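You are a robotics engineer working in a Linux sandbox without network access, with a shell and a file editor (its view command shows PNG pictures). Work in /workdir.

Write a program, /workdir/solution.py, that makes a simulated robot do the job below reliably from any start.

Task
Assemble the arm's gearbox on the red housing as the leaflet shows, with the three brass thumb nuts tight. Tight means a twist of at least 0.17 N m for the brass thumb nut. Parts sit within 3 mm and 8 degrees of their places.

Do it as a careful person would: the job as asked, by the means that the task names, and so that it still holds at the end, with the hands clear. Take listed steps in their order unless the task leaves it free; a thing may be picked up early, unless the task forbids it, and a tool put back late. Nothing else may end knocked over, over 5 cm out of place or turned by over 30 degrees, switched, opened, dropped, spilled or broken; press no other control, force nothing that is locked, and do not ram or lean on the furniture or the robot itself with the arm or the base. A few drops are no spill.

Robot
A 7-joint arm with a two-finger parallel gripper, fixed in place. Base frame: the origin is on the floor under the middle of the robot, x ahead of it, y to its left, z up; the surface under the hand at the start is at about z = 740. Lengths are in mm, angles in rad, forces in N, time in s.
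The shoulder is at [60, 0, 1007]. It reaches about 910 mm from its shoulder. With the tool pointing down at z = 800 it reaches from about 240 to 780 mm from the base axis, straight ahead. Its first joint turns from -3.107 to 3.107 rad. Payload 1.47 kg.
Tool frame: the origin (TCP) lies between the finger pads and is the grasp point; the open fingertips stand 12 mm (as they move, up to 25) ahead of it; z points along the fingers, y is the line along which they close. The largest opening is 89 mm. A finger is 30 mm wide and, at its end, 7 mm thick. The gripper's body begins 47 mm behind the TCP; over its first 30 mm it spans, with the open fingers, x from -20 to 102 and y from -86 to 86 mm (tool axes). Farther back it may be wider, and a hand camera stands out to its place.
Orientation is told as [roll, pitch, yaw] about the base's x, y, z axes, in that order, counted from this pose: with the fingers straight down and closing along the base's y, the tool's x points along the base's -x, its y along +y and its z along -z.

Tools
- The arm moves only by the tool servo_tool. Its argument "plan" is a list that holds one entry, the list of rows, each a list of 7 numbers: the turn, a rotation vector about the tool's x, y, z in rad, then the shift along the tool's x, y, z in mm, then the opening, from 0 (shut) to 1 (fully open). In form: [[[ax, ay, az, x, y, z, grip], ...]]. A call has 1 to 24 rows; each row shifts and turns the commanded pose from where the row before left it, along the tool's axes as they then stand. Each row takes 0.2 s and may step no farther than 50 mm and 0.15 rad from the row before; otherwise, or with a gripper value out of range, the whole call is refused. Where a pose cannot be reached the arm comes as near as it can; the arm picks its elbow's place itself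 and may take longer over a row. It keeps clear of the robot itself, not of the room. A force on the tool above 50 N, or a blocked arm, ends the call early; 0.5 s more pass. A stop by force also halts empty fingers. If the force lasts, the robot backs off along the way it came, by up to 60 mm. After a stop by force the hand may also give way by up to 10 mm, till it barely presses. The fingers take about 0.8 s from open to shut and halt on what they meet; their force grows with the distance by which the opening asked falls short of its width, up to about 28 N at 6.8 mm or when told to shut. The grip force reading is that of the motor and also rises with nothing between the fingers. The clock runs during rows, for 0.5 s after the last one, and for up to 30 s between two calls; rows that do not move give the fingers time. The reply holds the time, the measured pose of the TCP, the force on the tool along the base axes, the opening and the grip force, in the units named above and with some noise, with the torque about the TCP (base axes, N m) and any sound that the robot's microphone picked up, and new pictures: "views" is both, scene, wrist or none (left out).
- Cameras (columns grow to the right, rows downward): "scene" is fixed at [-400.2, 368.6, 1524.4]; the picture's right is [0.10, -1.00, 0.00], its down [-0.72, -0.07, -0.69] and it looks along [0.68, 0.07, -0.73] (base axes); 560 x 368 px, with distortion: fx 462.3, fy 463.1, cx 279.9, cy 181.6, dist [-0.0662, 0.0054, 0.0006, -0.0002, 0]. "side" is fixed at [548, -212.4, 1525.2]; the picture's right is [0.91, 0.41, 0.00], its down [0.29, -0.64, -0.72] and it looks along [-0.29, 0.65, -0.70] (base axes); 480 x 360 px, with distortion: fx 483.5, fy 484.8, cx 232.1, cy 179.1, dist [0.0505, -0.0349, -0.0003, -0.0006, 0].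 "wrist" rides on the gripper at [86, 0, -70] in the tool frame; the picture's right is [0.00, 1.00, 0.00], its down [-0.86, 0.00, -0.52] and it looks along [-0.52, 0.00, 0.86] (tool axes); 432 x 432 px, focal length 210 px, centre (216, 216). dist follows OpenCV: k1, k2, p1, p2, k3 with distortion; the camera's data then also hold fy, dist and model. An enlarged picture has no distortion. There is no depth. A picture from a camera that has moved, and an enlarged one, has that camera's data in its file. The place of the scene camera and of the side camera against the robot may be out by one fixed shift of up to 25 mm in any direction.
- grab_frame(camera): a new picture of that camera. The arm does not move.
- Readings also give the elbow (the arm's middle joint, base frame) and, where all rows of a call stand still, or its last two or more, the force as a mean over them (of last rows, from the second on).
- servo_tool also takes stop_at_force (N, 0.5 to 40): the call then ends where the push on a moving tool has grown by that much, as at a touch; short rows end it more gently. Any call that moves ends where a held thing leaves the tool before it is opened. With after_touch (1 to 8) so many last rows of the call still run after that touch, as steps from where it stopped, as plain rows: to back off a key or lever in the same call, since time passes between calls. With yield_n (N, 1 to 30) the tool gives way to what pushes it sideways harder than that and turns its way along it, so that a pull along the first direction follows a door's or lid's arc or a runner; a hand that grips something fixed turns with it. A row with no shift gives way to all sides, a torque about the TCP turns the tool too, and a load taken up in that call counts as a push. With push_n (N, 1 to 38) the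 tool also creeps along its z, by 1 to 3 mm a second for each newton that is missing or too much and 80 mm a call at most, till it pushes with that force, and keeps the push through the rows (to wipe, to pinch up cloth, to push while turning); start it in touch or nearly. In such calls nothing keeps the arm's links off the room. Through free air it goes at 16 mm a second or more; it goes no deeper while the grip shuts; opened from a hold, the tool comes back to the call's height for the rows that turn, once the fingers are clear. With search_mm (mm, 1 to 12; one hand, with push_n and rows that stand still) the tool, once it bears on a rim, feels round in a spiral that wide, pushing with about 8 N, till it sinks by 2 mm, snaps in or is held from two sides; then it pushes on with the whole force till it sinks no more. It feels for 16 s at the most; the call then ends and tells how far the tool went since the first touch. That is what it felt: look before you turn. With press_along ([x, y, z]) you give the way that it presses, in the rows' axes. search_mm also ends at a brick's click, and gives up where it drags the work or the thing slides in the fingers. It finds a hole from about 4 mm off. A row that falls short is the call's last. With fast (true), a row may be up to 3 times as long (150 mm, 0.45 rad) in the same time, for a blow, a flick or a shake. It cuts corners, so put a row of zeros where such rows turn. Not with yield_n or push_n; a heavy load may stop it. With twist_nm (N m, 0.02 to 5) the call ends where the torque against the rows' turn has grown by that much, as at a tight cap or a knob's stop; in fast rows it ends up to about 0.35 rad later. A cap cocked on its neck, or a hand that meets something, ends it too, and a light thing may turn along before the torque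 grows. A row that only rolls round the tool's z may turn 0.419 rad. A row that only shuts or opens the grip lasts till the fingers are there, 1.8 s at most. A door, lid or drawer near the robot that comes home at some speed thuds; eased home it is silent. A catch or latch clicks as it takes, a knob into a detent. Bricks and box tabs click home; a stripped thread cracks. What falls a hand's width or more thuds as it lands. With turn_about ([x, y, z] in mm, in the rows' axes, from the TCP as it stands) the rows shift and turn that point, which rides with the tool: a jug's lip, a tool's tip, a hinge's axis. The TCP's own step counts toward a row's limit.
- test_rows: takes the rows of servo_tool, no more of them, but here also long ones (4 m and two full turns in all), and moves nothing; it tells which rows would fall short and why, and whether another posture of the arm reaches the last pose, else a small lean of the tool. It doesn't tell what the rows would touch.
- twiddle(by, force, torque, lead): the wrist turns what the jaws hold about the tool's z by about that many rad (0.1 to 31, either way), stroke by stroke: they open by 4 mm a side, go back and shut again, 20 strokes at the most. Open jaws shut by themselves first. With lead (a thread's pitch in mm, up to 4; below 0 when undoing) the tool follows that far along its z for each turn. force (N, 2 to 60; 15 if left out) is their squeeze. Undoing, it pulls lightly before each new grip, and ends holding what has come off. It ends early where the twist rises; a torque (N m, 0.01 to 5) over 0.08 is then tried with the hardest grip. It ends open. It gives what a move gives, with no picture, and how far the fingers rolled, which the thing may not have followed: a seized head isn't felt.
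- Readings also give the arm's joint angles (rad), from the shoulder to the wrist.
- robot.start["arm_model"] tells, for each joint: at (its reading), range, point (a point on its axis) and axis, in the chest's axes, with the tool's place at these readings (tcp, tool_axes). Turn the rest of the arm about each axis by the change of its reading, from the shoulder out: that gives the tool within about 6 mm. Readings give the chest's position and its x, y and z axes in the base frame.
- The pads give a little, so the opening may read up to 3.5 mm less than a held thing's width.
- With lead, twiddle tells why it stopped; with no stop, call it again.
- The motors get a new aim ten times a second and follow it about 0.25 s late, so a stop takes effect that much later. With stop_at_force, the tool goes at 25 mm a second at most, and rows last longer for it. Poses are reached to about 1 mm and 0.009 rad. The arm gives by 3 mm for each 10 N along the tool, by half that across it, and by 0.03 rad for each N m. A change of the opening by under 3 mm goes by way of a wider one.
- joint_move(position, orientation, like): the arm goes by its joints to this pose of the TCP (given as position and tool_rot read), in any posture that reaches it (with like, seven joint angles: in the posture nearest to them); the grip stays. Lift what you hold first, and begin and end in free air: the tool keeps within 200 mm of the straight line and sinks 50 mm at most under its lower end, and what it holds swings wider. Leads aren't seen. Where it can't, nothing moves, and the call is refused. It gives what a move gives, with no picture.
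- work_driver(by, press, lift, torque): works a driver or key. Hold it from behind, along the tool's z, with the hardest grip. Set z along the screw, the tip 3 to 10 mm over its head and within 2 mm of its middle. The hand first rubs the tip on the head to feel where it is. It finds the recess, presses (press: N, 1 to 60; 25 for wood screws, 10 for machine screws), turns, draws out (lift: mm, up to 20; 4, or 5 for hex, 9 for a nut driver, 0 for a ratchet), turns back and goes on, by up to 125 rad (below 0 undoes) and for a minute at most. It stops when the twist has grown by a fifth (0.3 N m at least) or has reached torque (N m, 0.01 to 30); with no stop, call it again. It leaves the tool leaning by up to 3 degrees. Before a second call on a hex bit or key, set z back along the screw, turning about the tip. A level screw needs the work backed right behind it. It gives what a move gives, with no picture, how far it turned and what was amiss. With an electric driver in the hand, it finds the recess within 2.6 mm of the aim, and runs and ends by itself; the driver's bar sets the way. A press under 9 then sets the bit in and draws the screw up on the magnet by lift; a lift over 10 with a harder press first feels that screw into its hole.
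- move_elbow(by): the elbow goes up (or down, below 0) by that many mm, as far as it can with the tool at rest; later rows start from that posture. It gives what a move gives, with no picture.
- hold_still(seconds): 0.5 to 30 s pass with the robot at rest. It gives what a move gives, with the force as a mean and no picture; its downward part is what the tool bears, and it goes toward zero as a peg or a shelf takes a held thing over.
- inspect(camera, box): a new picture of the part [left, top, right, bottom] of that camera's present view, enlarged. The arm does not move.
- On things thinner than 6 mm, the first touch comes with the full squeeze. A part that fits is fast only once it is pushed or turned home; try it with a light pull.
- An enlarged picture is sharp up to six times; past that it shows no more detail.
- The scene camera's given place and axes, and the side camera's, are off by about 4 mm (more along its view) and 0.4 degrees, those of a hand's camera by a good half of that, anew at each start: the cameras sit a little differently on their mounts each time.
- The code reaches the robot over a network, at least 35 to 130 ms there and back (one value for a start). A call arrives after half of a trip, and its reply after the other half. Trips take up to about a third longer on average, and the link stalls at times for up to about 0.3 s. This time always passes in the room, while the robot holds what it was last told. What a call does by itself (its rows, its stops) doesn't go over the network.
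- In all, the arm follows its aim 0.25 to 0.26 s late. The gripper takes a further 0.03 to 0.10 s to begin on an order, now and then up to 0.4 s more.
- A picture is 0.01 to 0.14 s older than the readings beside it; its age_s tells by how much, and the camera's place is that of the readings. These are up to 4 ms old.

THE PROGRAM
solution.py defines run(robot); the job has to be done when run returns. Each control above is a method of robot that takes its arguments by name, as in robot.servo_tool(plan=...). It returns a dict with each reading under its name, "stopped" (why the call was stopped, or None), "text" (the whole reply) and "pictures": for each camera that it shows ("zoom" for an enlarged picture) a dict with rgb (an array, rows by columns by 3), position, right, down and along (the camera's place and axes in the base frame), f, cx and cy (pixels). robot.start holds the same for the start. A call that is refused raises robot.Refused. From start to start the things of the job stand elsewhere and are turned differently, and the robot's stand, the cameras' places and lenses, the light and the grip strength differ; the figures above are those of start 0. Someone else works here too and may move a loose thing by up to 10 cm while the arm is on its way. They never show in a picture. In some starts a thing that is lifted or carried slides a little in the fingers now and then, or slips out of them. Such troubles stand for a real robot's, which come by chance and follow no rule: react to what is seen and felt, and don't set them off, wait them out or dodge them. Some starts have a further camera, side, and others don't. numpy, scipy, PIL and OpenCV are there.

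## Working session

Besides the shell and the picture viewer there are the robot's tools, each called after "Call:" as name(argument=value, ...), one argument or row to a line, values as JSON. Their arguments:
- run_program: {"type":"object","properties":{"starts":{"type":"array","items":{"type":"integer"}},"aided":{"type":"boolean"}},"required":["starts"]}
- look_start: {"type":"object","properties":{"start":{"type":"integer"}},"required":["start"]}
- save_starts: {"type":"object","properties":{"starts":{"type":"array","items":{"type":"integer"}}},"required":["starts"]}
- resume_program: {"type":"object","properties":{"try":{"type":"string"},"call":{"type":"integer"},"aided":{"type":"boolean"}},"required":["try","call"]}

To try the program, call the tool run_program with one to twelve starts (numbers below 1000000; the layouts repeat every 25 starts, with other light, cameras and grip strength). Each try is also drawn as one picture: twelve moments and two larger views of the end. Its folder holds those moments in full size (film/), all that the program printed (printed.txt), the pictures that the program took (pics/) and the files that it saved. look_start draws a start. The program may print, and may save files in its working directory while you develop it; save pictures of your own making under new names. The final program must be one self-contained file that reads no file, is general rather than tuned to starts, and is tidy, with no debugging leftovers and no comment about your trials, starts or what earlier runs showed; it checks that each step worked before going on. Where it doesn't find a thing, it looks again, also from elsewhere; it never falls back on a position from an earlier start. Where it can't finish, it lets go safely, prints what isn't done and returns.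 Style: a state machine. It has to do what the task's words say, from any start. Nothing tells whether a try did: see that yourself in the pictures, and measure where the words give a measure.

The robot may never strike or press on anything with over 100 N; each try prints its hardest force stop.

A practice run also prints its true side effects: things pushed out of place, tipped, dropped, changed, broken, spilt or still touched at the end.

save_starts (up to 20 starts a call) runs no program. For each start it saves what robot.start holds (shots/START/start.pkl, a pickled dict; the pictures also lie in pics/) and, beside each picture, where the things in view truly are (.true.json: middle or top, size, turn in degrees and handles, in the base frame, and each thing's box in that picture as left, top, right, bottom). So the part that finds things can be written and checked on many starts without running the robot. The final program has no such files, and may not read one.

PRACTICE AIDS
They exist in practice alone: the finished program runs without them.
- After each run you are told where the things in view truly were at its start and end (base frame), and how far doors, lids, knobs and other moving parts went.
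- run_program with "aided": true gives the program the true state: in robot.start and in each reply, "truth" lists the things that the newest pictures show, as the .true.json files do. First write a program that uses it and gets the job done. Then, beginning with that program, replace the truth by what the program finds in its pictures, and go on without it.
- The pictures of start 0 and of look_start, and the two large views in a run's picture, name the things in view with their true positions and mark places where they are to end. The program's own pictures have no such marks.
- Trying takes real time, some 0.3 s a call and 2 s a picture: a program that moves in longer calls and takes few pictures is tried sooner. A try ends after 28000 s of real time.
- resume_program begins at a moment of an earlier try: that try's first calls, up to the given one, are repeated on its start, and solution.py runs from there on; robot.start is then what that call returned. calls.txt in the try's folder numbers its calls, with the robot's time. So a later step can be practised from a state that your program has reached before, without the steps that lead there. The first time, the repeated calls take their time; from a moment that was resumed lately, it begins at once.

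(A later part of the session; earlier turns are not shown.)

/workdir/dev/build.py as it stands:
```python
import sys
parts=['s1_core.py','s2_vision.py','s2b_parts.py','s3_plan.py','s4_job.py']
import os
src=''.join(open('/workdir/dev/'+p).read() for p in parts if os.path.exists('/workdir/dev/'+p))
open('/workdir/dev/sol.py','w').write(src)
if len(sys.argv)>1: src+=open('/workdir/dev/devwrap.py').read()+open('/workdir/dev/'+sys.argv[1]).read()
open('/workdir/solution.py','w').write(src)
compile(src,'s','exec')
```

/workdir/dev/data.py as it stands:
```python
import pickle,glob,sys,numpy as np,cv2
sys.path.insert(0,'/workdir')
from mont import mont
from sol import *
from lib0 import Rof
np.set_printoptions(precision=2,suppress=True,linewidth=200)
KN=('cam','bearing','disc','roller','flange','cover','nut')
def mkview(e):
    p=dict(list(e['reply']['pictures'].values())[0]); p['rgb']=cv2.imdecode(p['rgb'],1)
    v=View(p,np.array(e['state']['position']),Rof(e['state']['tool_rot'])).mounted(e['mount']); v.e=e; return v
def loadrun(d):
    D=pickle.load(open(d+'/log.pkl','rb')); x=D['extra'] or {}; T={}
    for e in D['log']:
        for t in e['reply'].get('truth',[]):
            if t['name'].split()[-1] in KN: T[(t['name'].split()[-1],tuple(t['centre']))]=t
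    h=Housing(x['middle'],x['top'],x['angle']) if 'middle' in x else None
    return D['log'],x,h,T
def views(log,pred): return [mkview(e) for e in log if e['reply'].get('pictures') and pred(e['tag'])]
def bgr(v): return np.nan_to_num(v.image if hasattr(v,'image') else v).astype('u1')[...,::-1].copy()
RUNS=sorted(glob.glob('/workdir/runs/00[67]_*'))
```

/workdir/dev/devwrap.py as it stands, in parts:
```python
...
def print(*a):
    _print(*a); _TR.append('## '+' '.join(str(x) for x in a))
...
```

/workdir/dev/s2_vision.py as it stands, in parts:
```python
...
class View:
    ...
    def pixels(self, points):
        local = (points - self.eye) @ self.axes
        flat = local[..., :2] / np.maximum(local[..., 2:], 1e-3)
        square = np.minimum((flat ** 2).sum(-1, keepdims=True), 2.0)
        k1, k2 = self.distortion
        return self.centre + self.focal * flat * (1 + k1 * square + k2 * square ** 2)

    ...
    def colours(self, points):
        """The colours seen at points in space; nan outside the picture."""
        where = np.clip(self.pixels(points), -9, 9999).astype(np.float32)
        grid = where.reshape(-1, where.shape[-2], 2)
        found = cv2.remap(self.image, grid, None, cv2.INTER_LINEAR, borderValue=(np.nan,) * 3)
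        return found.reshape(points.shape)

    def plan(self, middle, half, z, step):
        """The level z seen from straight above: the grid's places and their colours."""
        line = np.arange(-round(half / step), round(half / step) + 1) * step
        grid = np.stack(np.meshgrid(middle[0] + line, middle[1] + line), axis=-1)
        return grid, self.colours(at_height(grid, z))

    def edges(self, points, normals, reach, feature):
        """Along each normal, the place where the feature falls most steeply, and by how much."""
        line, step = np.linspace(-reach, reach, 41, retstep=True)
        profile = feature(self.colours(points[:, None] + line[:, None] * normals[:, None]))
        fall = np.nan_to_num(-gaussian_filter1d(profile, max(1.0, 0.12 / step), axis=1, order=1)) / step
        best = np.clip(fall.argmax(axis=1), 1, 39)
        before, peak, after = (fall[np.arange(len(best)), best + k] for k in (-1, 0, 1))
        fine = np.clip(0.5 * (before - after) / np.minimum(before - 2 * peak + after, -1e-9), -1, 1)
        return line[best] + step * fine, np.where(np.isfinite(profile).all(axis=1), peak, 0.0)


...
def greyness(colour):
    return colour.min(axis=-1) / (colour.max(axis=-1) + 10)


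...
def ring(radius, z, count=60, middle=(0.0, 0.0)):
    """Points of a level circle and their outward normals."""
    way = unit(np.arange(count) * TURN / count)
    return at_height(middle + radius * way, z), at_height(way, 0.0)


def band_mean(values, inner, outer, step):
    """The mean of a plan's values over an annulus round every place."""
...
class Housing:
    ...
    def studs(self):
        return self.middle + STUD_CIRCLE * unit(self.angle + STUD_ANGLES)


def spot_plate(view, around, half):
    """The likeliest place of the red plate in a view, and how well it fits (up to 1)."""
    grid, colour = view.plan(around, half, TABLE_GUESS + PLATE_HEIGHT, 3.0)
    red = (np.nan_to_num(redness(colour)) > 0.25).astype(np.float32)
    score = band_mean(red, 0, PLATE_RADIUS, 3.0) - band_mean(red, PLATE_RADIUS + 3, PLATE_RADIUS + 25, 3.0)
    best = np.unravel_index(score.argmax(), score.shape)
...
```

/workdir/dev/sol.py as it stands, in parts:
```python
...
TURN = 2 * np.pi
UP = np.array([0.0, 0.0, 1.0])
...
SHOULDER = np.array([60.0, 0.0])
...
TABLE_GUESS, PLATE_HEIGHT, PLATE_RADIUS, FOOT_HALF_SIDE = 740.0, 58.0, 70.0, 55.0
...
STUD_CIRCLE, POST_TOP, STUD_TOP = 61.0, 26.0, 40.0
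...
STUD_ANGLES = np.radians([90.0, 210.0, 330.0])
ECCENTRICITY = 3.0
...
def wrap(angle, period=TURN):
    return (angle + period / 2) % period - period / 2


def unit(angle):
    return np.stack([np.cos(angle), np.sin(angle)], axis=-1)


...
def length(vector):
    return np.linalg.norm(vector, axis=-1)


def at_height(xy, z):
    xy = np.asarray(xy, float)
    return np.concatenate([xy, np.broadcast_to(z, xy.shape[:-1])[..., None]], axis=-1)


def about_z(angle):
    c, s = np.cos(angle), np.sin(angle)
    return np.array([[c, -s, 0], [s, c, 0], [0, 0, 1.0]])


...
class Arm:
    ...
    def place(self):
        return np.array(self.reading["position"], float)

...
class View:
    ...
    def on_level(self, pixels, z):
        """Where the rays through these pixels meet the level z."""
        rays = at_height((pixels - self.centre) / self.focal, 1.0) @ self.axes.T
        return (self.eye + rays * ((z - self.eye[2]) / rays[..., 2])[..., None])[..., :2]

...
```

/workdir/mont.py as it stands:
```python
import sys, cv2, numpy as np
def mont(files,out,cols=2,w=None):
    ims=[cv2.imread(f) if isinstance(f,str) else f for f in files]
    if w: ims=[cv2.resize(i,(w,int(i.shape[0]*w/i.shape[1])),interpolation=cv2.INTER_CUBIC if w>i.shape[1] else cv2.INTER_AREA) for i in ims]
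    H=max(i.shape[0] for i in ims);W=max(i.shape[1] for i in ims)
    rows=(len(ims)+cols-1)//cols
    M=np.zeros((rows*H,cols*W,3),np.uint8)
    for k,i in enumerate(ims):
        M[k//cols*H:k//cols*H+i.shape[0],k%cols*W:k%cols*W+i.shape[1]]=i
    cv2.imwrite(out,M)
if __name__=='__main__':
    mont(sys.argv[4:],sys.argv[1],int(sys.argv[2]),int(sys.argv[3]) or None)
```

View /tmp/a.png

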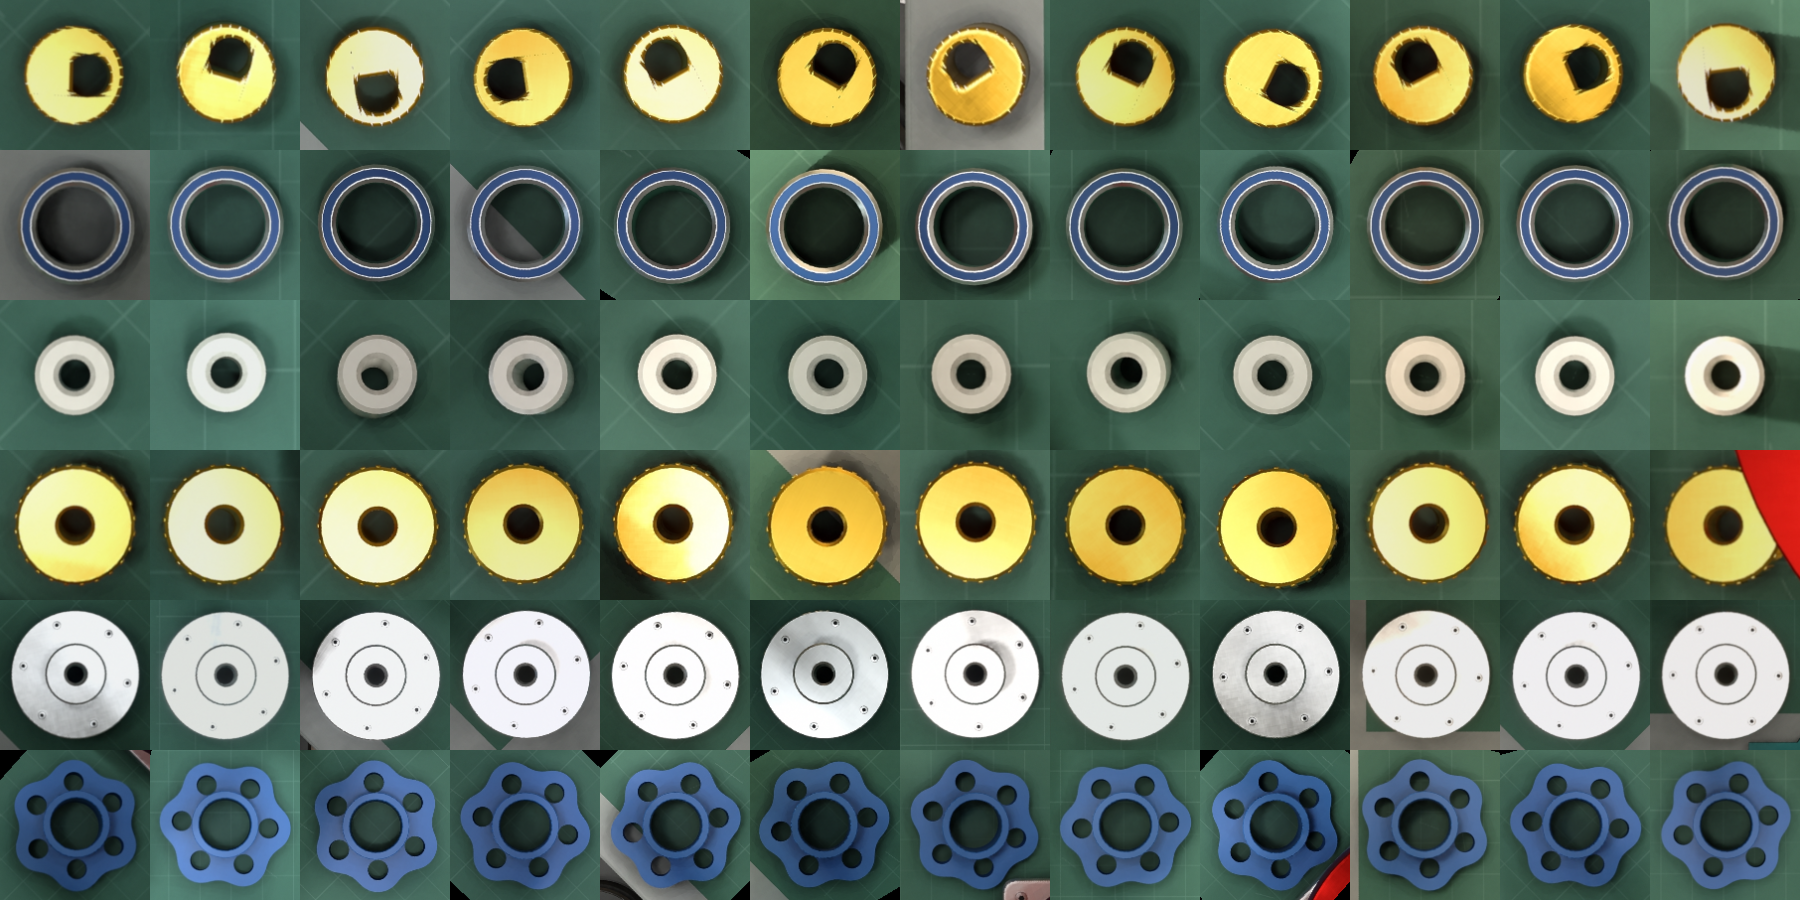

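```bash
cd /workdir/dev && cat > s2b_parts.py <<'E'


# ---------------------------------------------------------------- the parts

def hoop(radius, z, middle=(0.0, 0.0)):
    return ring(radius, z, int(np.clip(4 * radius, 24, 90)), middle)


def outline(xy, z):
    """Points and normals of a closed level curve."""
    along = np.roll(xy, -1, axis=0) - np.roll(xy, 1, axis=0)
    return at_height(xy, z), at_height(along[:, ::-1] * [1, -1] / length(along)[:, None], 0.0)


def d_hole():
    points, normals = ring(4.4, 11.4, 48, (-ECCENTRICITY, 0.0))
    flat = points[:, 0] > 0.4
    points[flat, 0], normals[flat] = 0.4, (1, 0, 0)
    return points, normals


def disc_lobes():
    angles = np.arange(120) * TURN / 120
    return outline((38 + 3 * np.cos(6 * angles) - 0.25 * np.cos(12 * angles))[:, None] * unit(angles), 8.0)


def brassiness(colour):
    r, g, b = np.moveaxis(colour, -1, 0)
    yellow = np.clip(4 * (g - b) / (r + 20), 0, 1) * (r > g)
    return np.maximum(yellow, np.clip((np.minimum(r, g) - 170) / 30, 0, 1))


def blueness(colour):
    r, g, b = np.moveaxis(colour, -1, 0)
    return np.clip(6 * (b - np.maximum(r, g)) / (b + 15), 0, 1)


def paleness(colour):
    return np.clip((greyness(colour) - 0.55) / 0.12, 0, 1) * np.clip(colour.min(axis=-1) / 40 - 1.5, 0, 1)


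def dullness(colour):
    r, g, b = np.moveaxis(colour, -1, 0)
    return np.clip(2.5 - 10 * np.ptp(colour, axis=-1) / (g + 25), 0, 1) * (g - r < 0.15 * g + 2)


@dataclass(frozen=True, eq=False)
class Kind:
    """A kind of part. Heights count from its underside, angles from its marked direction."""
    name: str
    radius: float
    height: float
    waist: float          # the diameter that the fingers hold
    tips: float           # the height of the fingertips on it
    circles: tuple        # (radius, height) of its centred edges
    face: tuple           # (inner radius, outer radius, height) of an even face ...
    tint: object          # ... and the test for that face's colour
    marks: tuple = ()     # edges that tell its turn
    period: float = 0.0   # the turn after which it looks the same; 0 for a round part


SIXTHS = unit(np.arange(6) * TURN / 6)
CAM = Kind("cam", 10, 12, 20, 3, ((9.6, 11.7),), (6, 9, 12), brassiness, (d_hole(),), TURN)
BEARING = Kind("bearing", 15, 12, 30, 3, ((11.5, 12), (13.8, 12)), (12.2, 13.2, 12), blueness)
DISC = Kind("disc", 41, 18, 39, 9.5, ((15.5, 18),), (16, 22, 18), blueness,
            (disc_lobes(), *(hoop(6.2, 8, 27 * way) for way in SIXTHS)), TURN / 6)
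ROLLER = Kind("roller", 8, 20, 16, 8, ((8, 19), (3.3, 19)), (4.5, 7, 20), paleness)
FLANGE = Kind("flange", 33, 48, 26, 30, ((33, 20.7), (4.6, 47.7)), (17, 31, 21), paleness,
              tuple(hoop(0.9, 21, 27 * way) for way in SIXTHS), TURN / 6)
COVER = Kind("cover", 70, 17, 43, 6.5, ((54, 5), (39, 5), (21.5, 17), (14.3, 17)), (41, 52, 5), dullness,
             tuple(hoop(3.6, 5, STUD_CIRCLE * way) for way in SIXTHS[::2]), TURN / 3)
NUT = Kind("nut", 12, 14, 24, 4.5, ((11.3, 14), (3.7, 13.7)), (4.5, 10.5, 14), brassiness)
KINDS = (CAM, BEARING, DISC, ROLLER, FLANGE, COVER, NUT)


@dataclass(eq=False)
class Part:
    kind: Kind
    place: np.ndarray
    turn: float = 0.0
    quality: float = 0.0

    @property
    def top(self):
        return self.place + self.kind.height * UP

    def placed(self, contours):
        """The points and normals of these edges where the part stands."""
        points, normals = (np.concatenate(side) for side in zip(*contours))
        return self.place + points @ about_z(self.turn).T, normals @ about_z(self.turn).T


def roundness(view, middle, half, z, radius, step):
    """For every place of a plan, how well the picture's edges follow a circle round it (up to 1)."""
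    colour = np.log(view.plan(middle, half, z, step)[1] + 25)
    slope = np.nan_to_num(np.gradient(colour, axis=1) + 1j * np.gradient(colour, axis=0))
    field = (slope ** 2).sum(axis=-1)
    field = field / (np.abs(field) + 0.012)
    line = np.arange(-np.ceil(radius / step) - 2, np.ceil(radius / step) + 3) * step
    offset = line + 1j * line[:, None]
    weight = np.exp(-0.5 * ((np.abs(offset) - radius) / (0.5 * step)) ** 2)
    kernel = weight / weight.sum() * np.exp(2j * np.angle(offset))
    return sum(cv2.filter2D(side(field).astype(np.float32), -1, side(kernel).astype(np.float32),
                            borderType=cv2.BORDER_CONSTANT) for side in (np.real, np.imag))


def spot_parts(view, kind, middle, half, level, step):
    """The likeliest places of a kind of part that stands on this level, the best first."""
    margin = half + kind.circles[0][0] + 5
    score = np.mean([roundness(view, middle, margin, level + z, radius, step) for radius, z in kind.circles], axis=0)
    inner, outer, z = kind.face
    grid, colour = view.plan(middle, margin, level + z, step)
    score *= band_mean(kind.tint(colour), inner, outer, step) * (np.abs(grid - middle).max(axis=-1) < half)
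    peaks = (score > 0.12) & (score == cv2.dilate(score, np.ones((int(12 / step),) * 2, np.uint8)))
    return [Part(kind, at_height(grid[peaks][k], level), 0.0, float(score[peaks][k]))
            for k in np.argsort(-score[peaks])[:8]]


def contrast(view, points, normals, width):
    """How much the colour changes across each edge, from 0 to 1."""
    sides = [np.log(view.colours(points + sign * width * normals) + 25) for sign in (1, -1)]
    change = np.nan_to_num(length(sides[0] - sides[1]))
    return change / (change + 0.3)


def find_turn(view, part, trials):
    """The one of these turns at which the part's marks show best."""
    edges = [Part(part.kind, part.place, turn).placed(part.kind.marks) for turn in trials]
    points, normals = (np.stack(side) for side in zip(*edges))
    return trials[contrast(view, points, normals, 0.8).mean(axis=1).argmax()]


def fit_edges(view, part, contours, reach, shown=None):
    """Shifts and turns the part till these edges lie on the picture's. Each edge may look a
    little wider or narrower than it is. The quality is the share of points that agree."""
    points, normals = part.placed(contours)
    group = np.repeat(np.eye(len(contours)), [len(c[0]) for c in contours], axis=0)
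    shift, strength = view.edges(points, normals, reach)
    arm = points - part.place
    rates = np.c_[normals[:, :2], arm[:, 0] * normals[:, 1] - arm[:, 1] * normals[:, 0], group]
    wanted = np.ones(len(points), bool) if shown is None else shown(points)
    trust = wanted * strength / (strength + 0.2)
    pixel = length(part.place - view.eye) / view.focal[0]
    scatter = 0.2 + 0.25 * pixel
    prior = np.diag(np.r_[0.01, 0.01, 1.0, np.full(len(contours), 0.3)])
    weight = trust
    for spread in scatter * np.array([4, 3, 2, 1.5, 1, 1, 1]):
        x = np.linalg.solve(rates.T @ (rates * weight[:, None]) + prior, rates.T @ (weight * shift))
        weight = trust / (1 + ((shift - rates @ x) / spread) ** 2) ** 2
    agree = (np.abs(shift - rates @ x) < 1.5 * scatter) & (np.abs(group @ x[3:]) < 0.8) & (strength > 0.08)
    fitted = Part(part.kind, part.place + at_height(x[:2], 0.0), part.turn + x[2],
                  float(agree[wanted].sum() / max(wanted.sum(), 1)))
    fitted.bias = x[3:]
    return fitted


def measure_part(view, part, shown=None, leeway=None):
    """The part's exact place and turn, from a guess that is good to about 2 mm.
    With `leeway`, its turn is known to that much."""
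    kind = part.kind
    contours = [hoop(radius, z) for radius, z in kind.circles]
    part = fit_edges(view, part, contours, 1.1 if kind is BEARING else 2.0, shown)
    if kind.marks:
        span = kind.period / 2 if leeway is None else leeway
        part.turn = find_turn(view, part, part.turn + np.arange(-span, span, kind.period / 120))
        contours += kind.marks
    for reach in (1.1, 1.0):
        part = fit_edges(view, part, contours, reach, shown)
    return part
E
python3 - <<'E'
import re
s=open('/workdir/dev/s2_vision.py').read()
old=s[s.index("    def edges(self"):s.index("        best = np.clip(fall.argmax")]
new='''    def edges(self, points, normals, reach, feature=None):
        """Along each normal, the place where the feature falls (or the colour changes) most
        steeply, and how steeply."""
        line, step = np.linspace(-reach, reach, 41, retstep=True)
        profile = self.colours(points[:, None] + line[:, None] * normals[:, None])
        values = feature(profile) if feature else np.sqrt(profile + 10) / 5
        slope = gaussian_filter1d(values, max(1.0, 0.12 / step), axis=1, order=1) / step
        fall = np.nan_to_num(-slope if feature else length(slope))
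'''
s=s.replace(old,new).replace("np.isfinite(profile).all(axis=1), peak","np.isfinite(profile).all(axis=(1, 2)), peak")
open('/workdir/dev/s2_vision.py','w').write(s)
E
python3 build.py; cat > t1.py <<'E'
from data import *
K={k.name:k for k in KINDS}
for kn in KN:
  kind=K[kn]; E=[];B=[];Q=[];Y=[];S=[]
  for d in RUNS:
    log,x,h,T=loadrun(d)
    for v in views(log,lambda t:t=='look '+kn):
      ts=[t for (kk,c),t in T.items() if kk==kn]
      t=min(ts,key=lambda t:length(v.pixels(np.array(t['centre']))-216))
      c=np.array(t['centre'][:2])
      ps=spot_parts(v,kind,c,20,h.table,0.5)
      if not ps: print('none',kn,d); continue
      p=measure_part(v,ps[0]); S.append((ps[0].quality,ps[1].quality if len(ps)>1 else 0))
      E.append(p.place[:2]-c);B.append(p.bias);Q.append(p.quality)
      if kind.period: Y.append(np.degrees(wrap(p.turn-np.radians(t['yaw'])+kind.period/4,kind.period)-kind.period/4))
  E=np.array(E);B=np.array(B);S=np.array(S)
  print(kn,len(E),'err mean',E.mean(0),'sd',E.std(0),'max',np.abs(E).max(0),'Q',np.sort(Q)[:4],np.median(Q),'spot min',S[:,0].min().round(2),'second',S[:,1].max().round(2)); print('  bias',B.mean(0),B.std(0)); print('  yaw',np.array(Y))
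E
time python3 t1.py
```

```text
cam 12 err mean [-0.19 -0.17] sd [0.31 0.38] max [0.73 0.7 ] Q [0.77 0.81 0.83 0.84] 0.8546511627906976 spot min 0.64 second 0.0
  bias [-0.13  0.32] [0.04 0.09]
  yaw [ 1.12 -0.16  1.44 -0.38  0.96  0.99  1.77  0.51  0.91 -1.06  0.18  0.82]
bearing 12 err mean [-0.17 -0.04] sd [0.39 0.41] max [1.03 0.9 ] Q [0.75 0.93 0.93 0.94] 0.9554455445544554 spot min 0.46 second 0.0
  bias [0.15 0.03] [0.13 0.11]
  yaw []
disc 12 err mean [ 0.16 -0.14] sd [0.34 0.3 ] max [0.63 0.79] Q [0.97 0.98 0.98 0.98] 0.995398773006135 spot min 0.81 second 0.0
  bias [ 0.02 -0.12 -0.02 -0.02 -0.02 -0.03 -0.02 -0.02] [0.06 0.03 0.05 0.06 0.05 0.05 0.05 0.05]
  yaw [-29.94 -29.88 -30.28 -29.83 -30.15 -29.8  -29.83 -29.95 -29.77 -29.44 -30.58 -30.07]
roller 36 err mean [-0.02  0.03] sd [0.34 0.29] max [0.74 0.73] Q [0.86 0.86 0.88 0.93] 1.0 spot min 0.68 second 0.0
  bias [ 0.05 -0.17] [0.03 0.11]
  yaw []
flange 12 err mean [ 0.35 -0.03] sd [0.25 0.38] max [0.71 0.69] Q [0.88 0.98 0.99 1.  ] 1.0 spot min 0.68 second 0.17
  bias [-0.5   0.75 -0.1  -0.11 -0.13 -0.11 -0.1  -0.1 ] [0.07 0.04 0.08 0.09 0.08 0.08 0.09 0.1 ]
  yaw [-30.35 -29.86 -29.83 -29.9  -30.16 -29.7  -29.41 -29.93 -29.97 -29.7  -29.93 -30.43]
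cover 12 err mean [0.69 1.81] sd [6.21 4.84] max [8.43 8.41] Q [0.76 0.77 0.77 0.78] 0.8075949367088608 spot min 0.47 second 0.0
  bias [ 0.1   0.73 -0.08  0.68 -0.02 -0.11 -0.08] [0.05 0.1  0.02 0.06 0.04 0.09 0.08]
  yaw [-29.85 -30.16 -29.59 -30.6  -30.05 -29.93 -30.06 -29.44 -30.24 -29.52 -29.87 -30.06]
nut 36 err mean [ 0.02 -0.05] sd [0.39 0.29] max [0.83 0.62] Q [0.68 0.72 0.75 0.78] 0.9927536231884058 spot min 0.69 second 0.0
  bias [0.07 0.28] [0.07 0.14]
  yaw []
real	0m16.076s
user	0m14.546s
sys	0m1.050s
```

```bash
cd /workdir/dev && python3 - <<'E'
s=open('s2b_parts.py').read()
s=s.replace("ring(4.4, 11.4, 48","ring(4.7, 11.8, 48").replace("points[:, 0] > 0.4","points[:, 0] > 0.7").replace("= 0.4, (1, 0, 0)","= 0.7, (1, 0, 0)")
s=s.replace("((9.6, 11.7),)","((9.5, 11.8),)").replace("((11.5, 12), (13.8, 12))","((11.6, 12), (13.8, 12))").replace("(3.3, 19)","(3.2, 19)")
s=s.replace("((33, 20.7), (4.6, 47.7))","((32.5, 21), (5.3, 48))").replace("(39, 5)","(39.7, 5)").replace("(14.3, 17)","(15, 17)").replace("((11.3, 14), (3.7, 13.7))","((11.35, 14), (3.9, 14))")
open('s2b_parts.py','w').write(s)
E
python3 build.py; cat > t2.py <<'E'
from data import *
import time
res={k.name:[] for k in KINDS}
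for d in RUNS:
  log,x,h,T=loadrun(d)
  best={}
  for i,v in enumerate(views(log,lambda t:t=='survey')):
    mid=v.on_level(v.centre,h.table)
    for kind in KINDS:
      for p in spot_parts(v,kind,mid,170,h.table,0.8):
        o=p.place[:2]-h.middle
        if length(o)<65 or o@unit(x['outward'])>x['depth']+30: continue
        s=p.quality; p=measure_part(v,p)
        dd=[(length(np.array(c[:2])-p.place[:2]),k,c) for (k,c) in T]
        dm,k,c=min(dd)
        true=(k==kind.name and dm<(12 if k=='cover' else 3))
        if true: best.setdefault((k,c),[]).append((s,p.quality,dm))
        else: res[kind.name].append(('F',round(s,2),round(p.quality,2),d[-2:],i,k if dm<40 else '-',int(dm)))
  for key in T:
    if key not in best: print('MISSED',d,key)
    else: res[key[0]].append(('T',)+max(best[key],key=lambda b:b[0]*b[1])+(d[-2:],))
for k,r in res.items():
  t=sorted([a for a in r if a[0]=='T'],key=lambda a:a[1]*a[2]); f=sorted([a for a in r if a[0]=='F'],key=lambda a:-a[1]*a[2])
  print(k,len(t),'true',[(round(a[1],2),round(a[2],2),a[4]) for a in t[:5]],'maxerr',max(a[3] for a in t).round(1)); print('   false',len(f),[a[1:] for a in f[:5]])
E
time python3 t2.py
```

```text
MISSED /workdir/runs/006_start25 ('bearing', (218.0, 809.0, 746.0))
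cam 12 true [(0.81, 0.98, '10'), (0.84, 0.97, '30'), (0.86, 0.98, '29'), (0.86, 0.99, '28'), (0.89, 0.98, '32')] maxerr 1.5
   false 496 [(0.53, 0.83, '32', 2, 'nut', 2), (0.5, 0.85, '33', 6, 'roller', 1), (0.54, 0.77, '36', 6, 'roller', 0), (0.55, 0.74, '36', 6, 'nut', 2), (0.48, 0.83, '33', 6, 'roller', 0)]
bearing 11 true [(0.24, 0.81, '36'), (0.5, 0.82, '28'), (0.64, 0.82, '26'), (0.57, 0.94, '27'), (0.59, 0.94, '10')] maxerr 1.3
   false 147 [(0.37, 0.64, '31', 1, 'disc', 4), (0.36, 0.64, '25', 6, 'disc', 2), (0.32, 0.7, '34', 0, 'disc', 1), (0.36, 0.6, '28', 0, 'disc', 3), (0.32, 0.64, '30', 6, 'disc', 1)]
disc 12 true [(0.87, 0.97, '29'), (0.88, 0.97, '32'), (0.88, 0.98, '31'), (0.87, 0.99, '27'), (0.87, 0.98, '30')] maxerr 0.9
   false 15 [(0.52, 0.51, '30', 6, 'disc', 9), (0.49, 0.39, '28', 0, 'disc', 9), (0.46, 0.41, '31', 1, 'disc', 11), (0.27, 0.32, '26', 2, 'disc', 7), (0.23, 0.32, '33', 6, 'disc', 9)]
roller 84 true [(0.72, 0.79, '30'), (0.69, 0.82, '30'), (0.8, 0.88, '30'), (0.79, 0.89, '30'), (0.8, 0.91, '27')] maxerr 1.3
   false 305 [(0.61, 0.82, '26', 2, '-', 64), (0.6, 0.82, '26', 1, '-', 56), (0.6, 0.82, '34', 2, '-', 60), (0.59, 0.8, '34', 2, '-', 64), (0.56, 0.82, '34', 2, '-', 49)]
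flange 12 true [(0.77, 0.98, '27'), (0.8, 0.97, '29'), (0.87, 0.99, '10'), (0.87, 0.99, '28'), (0.88, 1.0, '30')] maxerr 0.8
   false 100 [(0.26, 0.33, '36', 6, 'roller', 17), (0.17, 0.48, '33', 6, '-', 45), (0.28, 0.29, '36', 6, 'roller', 6), (0.2, 0.4, '10', 4, 'roller', 13), (0.26, 0.3, '36', 4, 'roller', 9)]
cover 12 true [(0.66, 0.8, '33'), (0.62, 0.84, '10'), (0.63, 0.83, '25'), (0.65, 0.84, '31'), (0.62, 0.91, '32')] maxerr 8.7
   false 3 [(0.13, 0.5, '29', 7, 'disc', 0), (0.13, 0.29, '28', 0, 'flange', 8), (0.13, 0.25, '33', 0, 'flange', 9)]
nut 36 true [(0.73, 0.88, '30'), (0.79, 0.93, '32'), (0.79, 0.96, '32'), (0.83, 0.93, '30'), (0.81, 0.96, '30')] maxerr 1.1
   false 214 [(0.54, 0.86, '36', 3, 'cam', 1), (0.62, 0.72, '33', 3, 'cam', 3), (0.55, 0.72, '28', 5, 'cam', 4), (0.56, 0.67, '10', 6, 'cam', 2), (0.52, 0.72, '25', 2, 'cam', 0)]
real	4m46.778s
user	4m20.689s
sys	0m31.415s
```

```bash
cd /workdir/dev && cat > v3.py <<'E'
from data import *
ims=[]
for d,idx in ((RUNS[0],(4,5)),(RUNS[1],(1,2)),(RUNS[11],(0,6,7,3))):
  log,x,h,T=loadrun(d); V=views(log,lambda t:t=='survey')
  for i in idx:
    v=V[i]; im=bgr(v); mid=v.on_level(v.centre,h.table)
    for kind in (ROLLER,BEARING):
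      for p in spot_parts(v,kind,mid,220,h.table,0.8):
        if p.quality>0.22:
          u=v.pixels(p.top).astype(int); cv2.circle(im,tuple(u),16,(0,0,255),1); cv2.putText(im,f'{kind.name[0]}{p.quality:.2f}',tuple(u+[16,0]),0,0.45,(0,255,255),1)
    ims.append(im)
  print([ (c,np.round(about_z(-x['outward'])[:2,:2]@(np.array(c[:2])-h.middle))) for (k,c) in T if k=='bearing'])
mont(ims,'/tmp/a.png',4,450)
E
python3 v3.py
```

```text
[((218.0, 809.0, 746.0), array([205., 263.]))]
[((503.0, 168.0, 746.0), array([-77., 167.]))]
[((542.0, 107.0, 746.0), array([113.,  58.]))]
```

View /tmp/a.png

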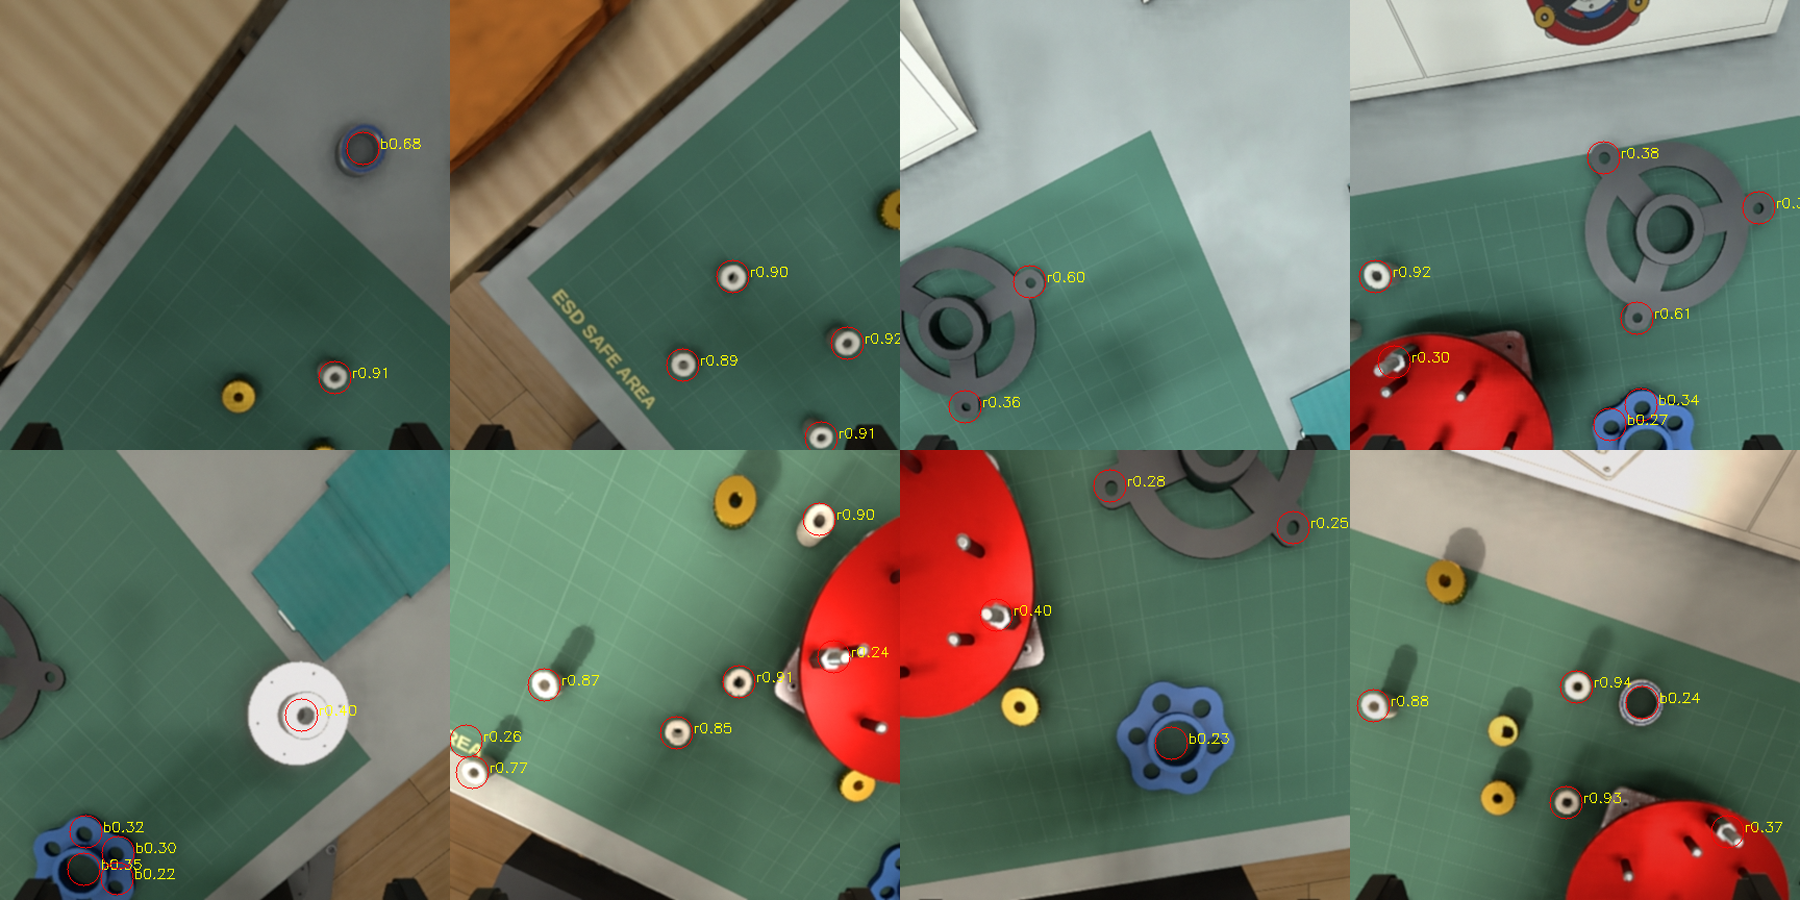

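```bash
cd /workdir/dev && cat > v4.py <<'E'
from data import *
for d in RUNS:
  log,x,h,T=loadrun(d); O={}
  for e in log:
    for t in e['reply'].get('truth',[]):
      if t['name'].split()[-1] not in KN: O[t['name']]=t
  R=about_z(-x['outward'])[:2,:2]
  print(d[-2:],h.middle.round(),'out',np.degrees([x['outward'],h.angle]).round(),'depth',round(x['depth']),'; '.join(f"{n[:14]} {(R@(np.array(t['centre'][:2])-h.middle)).round()} {np.array(t['size']).astype(int)} y{t['yaw']-np.degrees(x['outward']):.0f}" for n,t in O.items()))
  P=np.array([R@(np.array(c[:2])-h.middle) for k,c in T]); print('     parts range',P.min(0).round(),P.max(0).round(),'far:',[(k,int(length(np.array(c[:2])-SHOULDER))) for k,c in T if length(np.array(c[:2])-SHOULDER)>705],'near:',[(k,int(length(np.array(c[:2])-h.middle))) for k,c in T if length(np.array(c[:2])-h.middle)<115+(30 if k in('disc','flange','cover') else 0)])
E
python3 v4.py
```

```text
Traceback (most recent call last):
  File "/workdir/dev/v4.py", line 8, in <module>
    print(d[-2:],h.middle.round(),'out',np.degrees([x['outward'],h.angle]).round(),'depth',round(x['depth']),'; '.join(f"{n[:14]} {(R@(np.array(t['centre'][:2])-h.middle)).round()} {np.array(t['size']).astype(int)} y{t['yaw']-np.degrees(x['outward']):.0f}" for n,t in O.items()))
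                                                                                                             ~~~~~~~~~^^^^^^^^^^^^^^^^^^^^^^^^^^^^^^^^^^^^^^^^^^^^^^^^^^^^^^^^^^^^^^^^^^^^^^^^^^^^^^^^^^^^^^^^^^^^^^^^^^^^^^^^^^^^^^^^^^^^^^^^^^^^^^^^^^^^^^^^^^^^^^^^^^^^^^^^^^^^^^^^
  File "/workdir/dev/v4.py", line 8, in <genexpr>
    print(d[-2:],h.middle.round(),'out',np.degrees([x['outward'],h.angle]).round(),'depth',round(x['depth']),'; '.join(f"{n[:14]} {(R@(np.array(t['centre'][:2])-h.middle)).round()} {np.array(t['size']).astype(int)} y{t['yaw']-np.degrees(x['outward']):.0f}" for n,t in O.items()))
                                                                                                                                                                                               ~^^^^^^^^
KeyError: 'size'
```

```bash
cd /workdir/dev && sed -i "s/if t\['name'\].split()\[-1\] not in KN:/if t['name'].split()[-1] not in KN and 'size' in t:/" v4.py && python3 v4.py
```

```text
25 [267. 479.] out [ 46. 315.] depth 155 leaflet [332.  -0.] [420 193 265] y-90; folded club t- [-127.  516.] [215 244  21] y-90
     parts range [-184. -330.] [205. 263.] far: [('bearing', 824)] near: [('disc', 113), ('nut', 94)]
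26 [578.   0.] out [ -1. 270.] depth 156 leaflet [307. -29.] [420 193 265] y-90; folded club t- [-146.  511.] [215 244  21] y-88
     parts range [-176. -235.] [131. 275.] far: [] near: [('cam', 106), ('disc', 135), ('roller', 110), ('roller', 99), ('roller', 87), ('nut', 82)]
27 [303. 515.] out [ 45. 315.] depth 152 leaflet [252.  72.] [420 193 265] y-88; folded club t- [-138.  513.] [215 244  21] y-89
     parts range [-182. -263.] [ 95. 316.] far: [('roller', 745), ('nut', 779)] near: [('roller', 104), ('nut', 96)]
28 [338. 479.] out [ 44. 315.] depth 155 leaflet [330.  -4.] [420 193 265] y-96; folded club t- [-144.  511.] [215 244  21] y-88
     parts range [-198. -321.] [169. 334.] far: [('roller', 755), ('nut', 715), ('nut', 794)] near: [('roller', 99)]
29 [267. 479.] out [ 47. 315.] depth 154 leaflet [325.  33.] [420 193 265] y-86; folded club t- [-124.  517.] [215 244  21] y-91
     parts range [-183. -290.] [176. 249.] far: [('roller', 775)] near: [('bearing', 103), ('roller', 92), ('nut', 86), ('nut', 89)]
30 [444. 515.] out [ 44. 315.] depth 155 leaflet [323. -43.] [420 193 265] y-97; folded club t- [-147.  511.] [215 244  21] y-88
     parts range [-166. -283.] [155. 316.] far: [('cam', 775), ('bearing', 817), ('roller', 716), ('cover', 705), ('nut', 773), ('nut', 836)] near: [('roller', 90)]
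10 [478. 150.] out [ -0. 270.] depth 156 leaflet [296.  13.] [420 193 265] y-98; folded club t- [-142.  512.] [215 244  21] y-89
     parts range [-213. -326.] [116. 333.] far: [] near: [('bearing', 106), ('disc', 115)]
31 [478. 200.] out [  2. 270.] depth 154 leaflet [284.  43.] [420 193 265] y-92; folded club t- [-125.  517.] [215 244  21] y-91
     parts range [-166. -328.] [100. 320.] far: [] near: [('disc', 135), ('roller', 102), ('roller', 97), ('roller', 93)]
32 [338. 479.] out [ 46. 315.] depth 155 leaflet [331.  42.] [420 193 265] y-98; folded club t- [-131.  515.] [215 244  21] y-90
     parts range [-201. -276.] [129. 274.] far: [('roller', 737), ('nut', 765)] near: [('bearing', 110), ('disc', 99), ('roller', 88), ('nut', 110)]
33 [478. 100.] out [  1. 270.] depth 156 leaflet [322. -44.] [420 193 265] y-90; folded club t- [-134.  514.] [215 244  21] y-90
     parts range [-171. -306.] [129. 337.] far: [] near: [('cam', 109), ('roller', 95)]
34 [409. 479.] out [ 45. 315.] depth 155 leaflet [318.  71.] [420 193 265] y-97; folded club t- [-140.  512.] [215 244  21] y-89
     parts range [-189. -291.] [150. 286.] far: [('bearing', 710), ('roller', 737), ('nut', 733), ('nut', 827)] near: [('cam', 113), ('roller', 101)]
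36 [428.  50.] out [ -1. 270.] depth 153 leaflet [321.  37.] [420 193 265] y-87; folded club t- [-145.  511.] [215 244  21] y-88
     parts range [-200. -321.] [144. 222.] far: [] near: [('roller', 92), ('roller', 98), ('nut', 83)]
```

```bash
cd /workdir/dev
python3 - <<'E'
s=open('s2b_parts.py').read()
s=s.replace('''    return np.clip(6 * (b - np.maximum(r, g)) / (b + 15), 0, 1)''','''    return np.clip(0.5 + 6 * (b - np.maximum(r, g)) / (b + 15), 0, 1)''')
s=s.replace("ROLLER = Kind(\"roller\", 8, 20, 16, 8,","ROLLER = Kind(\"roller\", 8, 20, 16, 10,")
old=s[s.index("def roundness"):s.index("def contrast")]
new='''def edge_field(colour):
    """The direction of a plan's edges as a doubled angle, of size 1 where the edge is clear."""
    shade = np.log(colour + 25)
    field = (np.nan_to_num(np.gradient(shade, axis=1) + 1j * np.gradient(shade, axis=0)) ** 2).sum(axis=-1)
    return field / (np.abs(field) + 0.012)


def roundness(field, radius, step):
    """For every place of a plan, how well its edges follow a circle round it (up to 1)."""
    line = np.arange(-np.ceil(radius / step) - 2, np.ceil(radius / step) + 3) * step
    offset = line + 1j * line[:, None]
    weight = np.exp(-0.5 * ((np.abs(offset) - radius) / (0.5 * step)) ** 2)
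    kernel = weight / weight.sum() * np.exp(2j * np.angle(offset))
    return sum(cv2.filter2D(side(field).astype(np.float32), -1, side(kernel).astype(np.float32),
                            borderType=cv2.BORDER_CONSTANT) for side in (np.real, np.imag))


def spot_parts(view, kind, middle, half, level, step):
    """The likeliest places of a kind of part that stands on this level, the best first."""
    inner, outer, face = kind.face
    plans = {z: view.plan(middle, half + kind.radius, level + z, step) for z in {face, *(z for _, z in kind.circles)}}
    fields = {z: edge_field(plans[z][1]) for z in {z for _, z in kind.circles}}
    score = np.mean([roundness(fields[z], radius, step) for radius, z in kind.circles], axis=0)
    grid, colour = plans[face]
    score *= band_mean(kind.tint(colour), inner, outer, step) * (np.abs(grid - middle).max(axis=-1) < half)
    peaks = (score > 0.2) & (score == cv2.dilate(score, np.ones((int(12 / step),) * 2, np.uint8)))
    return [Part(kind, at_height(grid[peaks][k], level), 0.0, float(score[peaks][k]))
            for k in np.argsort(-score[peaks])[:8]]


'''
s=s.replace(old,new)
s+='''

def find_part(view, kind, around, half, shown=None):
    """The best fitting part of this kind near a place, on that place's level; or None."""
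    spots = spot_parts(view, kind, around[:2], half, around[2], 0.5)[:3]
    parts = [(spot.quality, measure_part(view, spot, shown)) for spot in spots]
    parts = [(score * part.quality, part) for score, part in parts if part.quality > 0.55]
    return max(parts, key=lambda pair: pair[0])[1] if parts else None


def loose_parts(view, middle, half, housing):
    """All parts that stand on the table in a view."""
    parts = []
    for kind in KINDS:
        for spot in spot_parts(view, kind, middle, half, housing.table, 0.9):
            if spot.quality > 0.33 and not housing.hides(view.eye, spot.top):
                part = measure_part(view, spot)
                part.quality *= spot.quality
                parts.append(part)
    return [part for part in parts if part.quality > (0.3 if part.kind in (BEARING, COVER) else 0.45)]


def sift(parts):
    """Keeps one sighting of each place: a large part before a small one, else the clearest."""
    kept = []
    for part in sorted(parts, key=lambda part: (part.kind.radius < 30, -part.quality)):
        if all(length(part.place - other.place) > 0.75 * part.kind.radius + 0.9 * other.kind.radius
               or other.kind is COVER and cover_gap(other, part.place) > 5 for other in kept):
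            kept.append(part)
    return kept


def cover_gap(cover, point):
    """How far a point lies outside the cover's ring and lugs."""
    lugs = cover.place[:2] + STUD_CIRCLE * unit(cover.turn + np.arange(3) * TURN / 3)
    return min(length(point[:2] - cover.place[:2]) - 54, length(point[:2] - lugs).min() - 9)
'''
open('s2b_parts.py','w').write(s)
s=open('s2_vision.py').read()
s=s.replace('''self.angle + STUD_ANGLES)

''','''self.angle + STUD_ANGLES)

    def hides(self, eye, point):
        """Whether the plate, or what stands on it, lies between the eye and a point below it."""
        shares = (self.top + np.array([[0.0], [15.0], [30.0]]) - point[2]) / (eye[2] - point[2])
        return length((point + shares * (eye - point))[:, :2] - self.middle).min() < PLATE_RADIUS - 3

''',1)
open('s2_vision.py','w').write(s)
E
python3 build.py; cat > t2.py <<'E'
from data import *
from multiprocessing import Pool
def one(d):
  cv2.setNumThreads(1)
  log,x,h,T=loadrun(d); P=[]
  for i,v in enumerate(views(log,lambda t:t=='survey')):
    P+=loose_parts(v,v.on_level(v.centre,h.table),170,h)
  P=sift(P); out=[]; left=set(T); qs={}
  for p in P:
    dm,k,c=min((length(np.array(c[:2])-p.place[:2]),k,c) for (k,c) in T)
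    if k==p.kind.name and dm<(12 if k=='cover' else 3): left.discard((k,c)); qs[k]=min(qs.get(k,1),round(p.quality,2))
    else: out.append((p.kind.name,round(p.quality,2),k,int(dm),(about_z(-x['outward'])[:2,:2]@(p.place[:2]-h.middle)).round()))
  return d[-2:],'missed',left,'false',out,qs
import os; print(os.cpu_count())
with Pool(4) as p:
  for r in p.map(one,RUNS): print(*r)
E
time python3 t2.py
```

```text
2
25 missed set() false [] {'disc': 0.9, 'flange': 0.88, 'cover': 0.54, 'roller': 0.79, 'nut': 0.91, 'cam': 0.88, 'bearing': 0.64}
26 missed set() false [] {'disc': 0.92, 'flange': 0.91, 'cover': 0.57, 'roller': 0.89, 'nut': 0.89, 'cam': 0.87, 'bearing': 0.57}
27 missed set() false [] {'disc': 0.85, 'flange': 0.7, 'cover': 0.56, 'roller': 0.74, 'nut': 0.86, 'cam': 0.87, 'bearing': 0.54}
28 missed set() false [] {'flange': 0.88, 'disc': 0.85, 'cover': 0.62, 'roller': 0.81, 'nut': 0.85, 'cam': 0.87, 'bearing': 0.4}
29 missed set() false [] {'disc': 0.84, 'flange': 0.78, 'cover': 0.54, 'roller': 0.81, 'nut': 0.83, 'cam': 0.81, 'bearing': 0.41}
30 missed set() false [] {'disc': 0.88, 'flange': 0.84, 'cover': 0.59, 'cam': 0.8, 'nut': 0.64, 'roller': 0.55, 'bearing': 0.62}
10 missed set() false [] {'disc': 0.91, 'flange': 0.85, 'cover': 0.53, 'roller': 0.78, 'nut': 0.86, 'cam': 0.8, 'bearing': 0.58}
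31 missed set() false [] {'flange': 0.88, 'disc': 0.87, 'cover': 0.54, 'roller': 0.86, 'nut': 0.91, 'cam': 0.86, 'bearing': 0.69}
32 missed set() false [] {'disc': 0.88, 'flange': 0.84, 'cover': 0.58, 'roller': 0.8, 'cam': 0.88, 'nut': 0.74, 'bearing': 0.6}
33 missed set() false [] {'flange': 0.89, 'disc': 0.89, 'cover': 0.51, 'roller': 0.86, 'nut': 0.89, 'cam': 0.9, 'bearing': 0.63}
34 missed set() false [] {'flange': 0.9, 'disc': 0.88, 'cover': 0.62, 'roller': 0.86, 'cam': 0.91, 'nut': 0.84, 'bearing': 0.64}
36 missed set() false [] {'disc': 0.9, 'flange': 0.88, 'cover': 0.59, 'roller': 0.73, 'nut': 0.82, 'cam': 0.88, 'bearing': 0.4}
real	1m17.934s
user	2m15.585s
sys	0m16.966s
```

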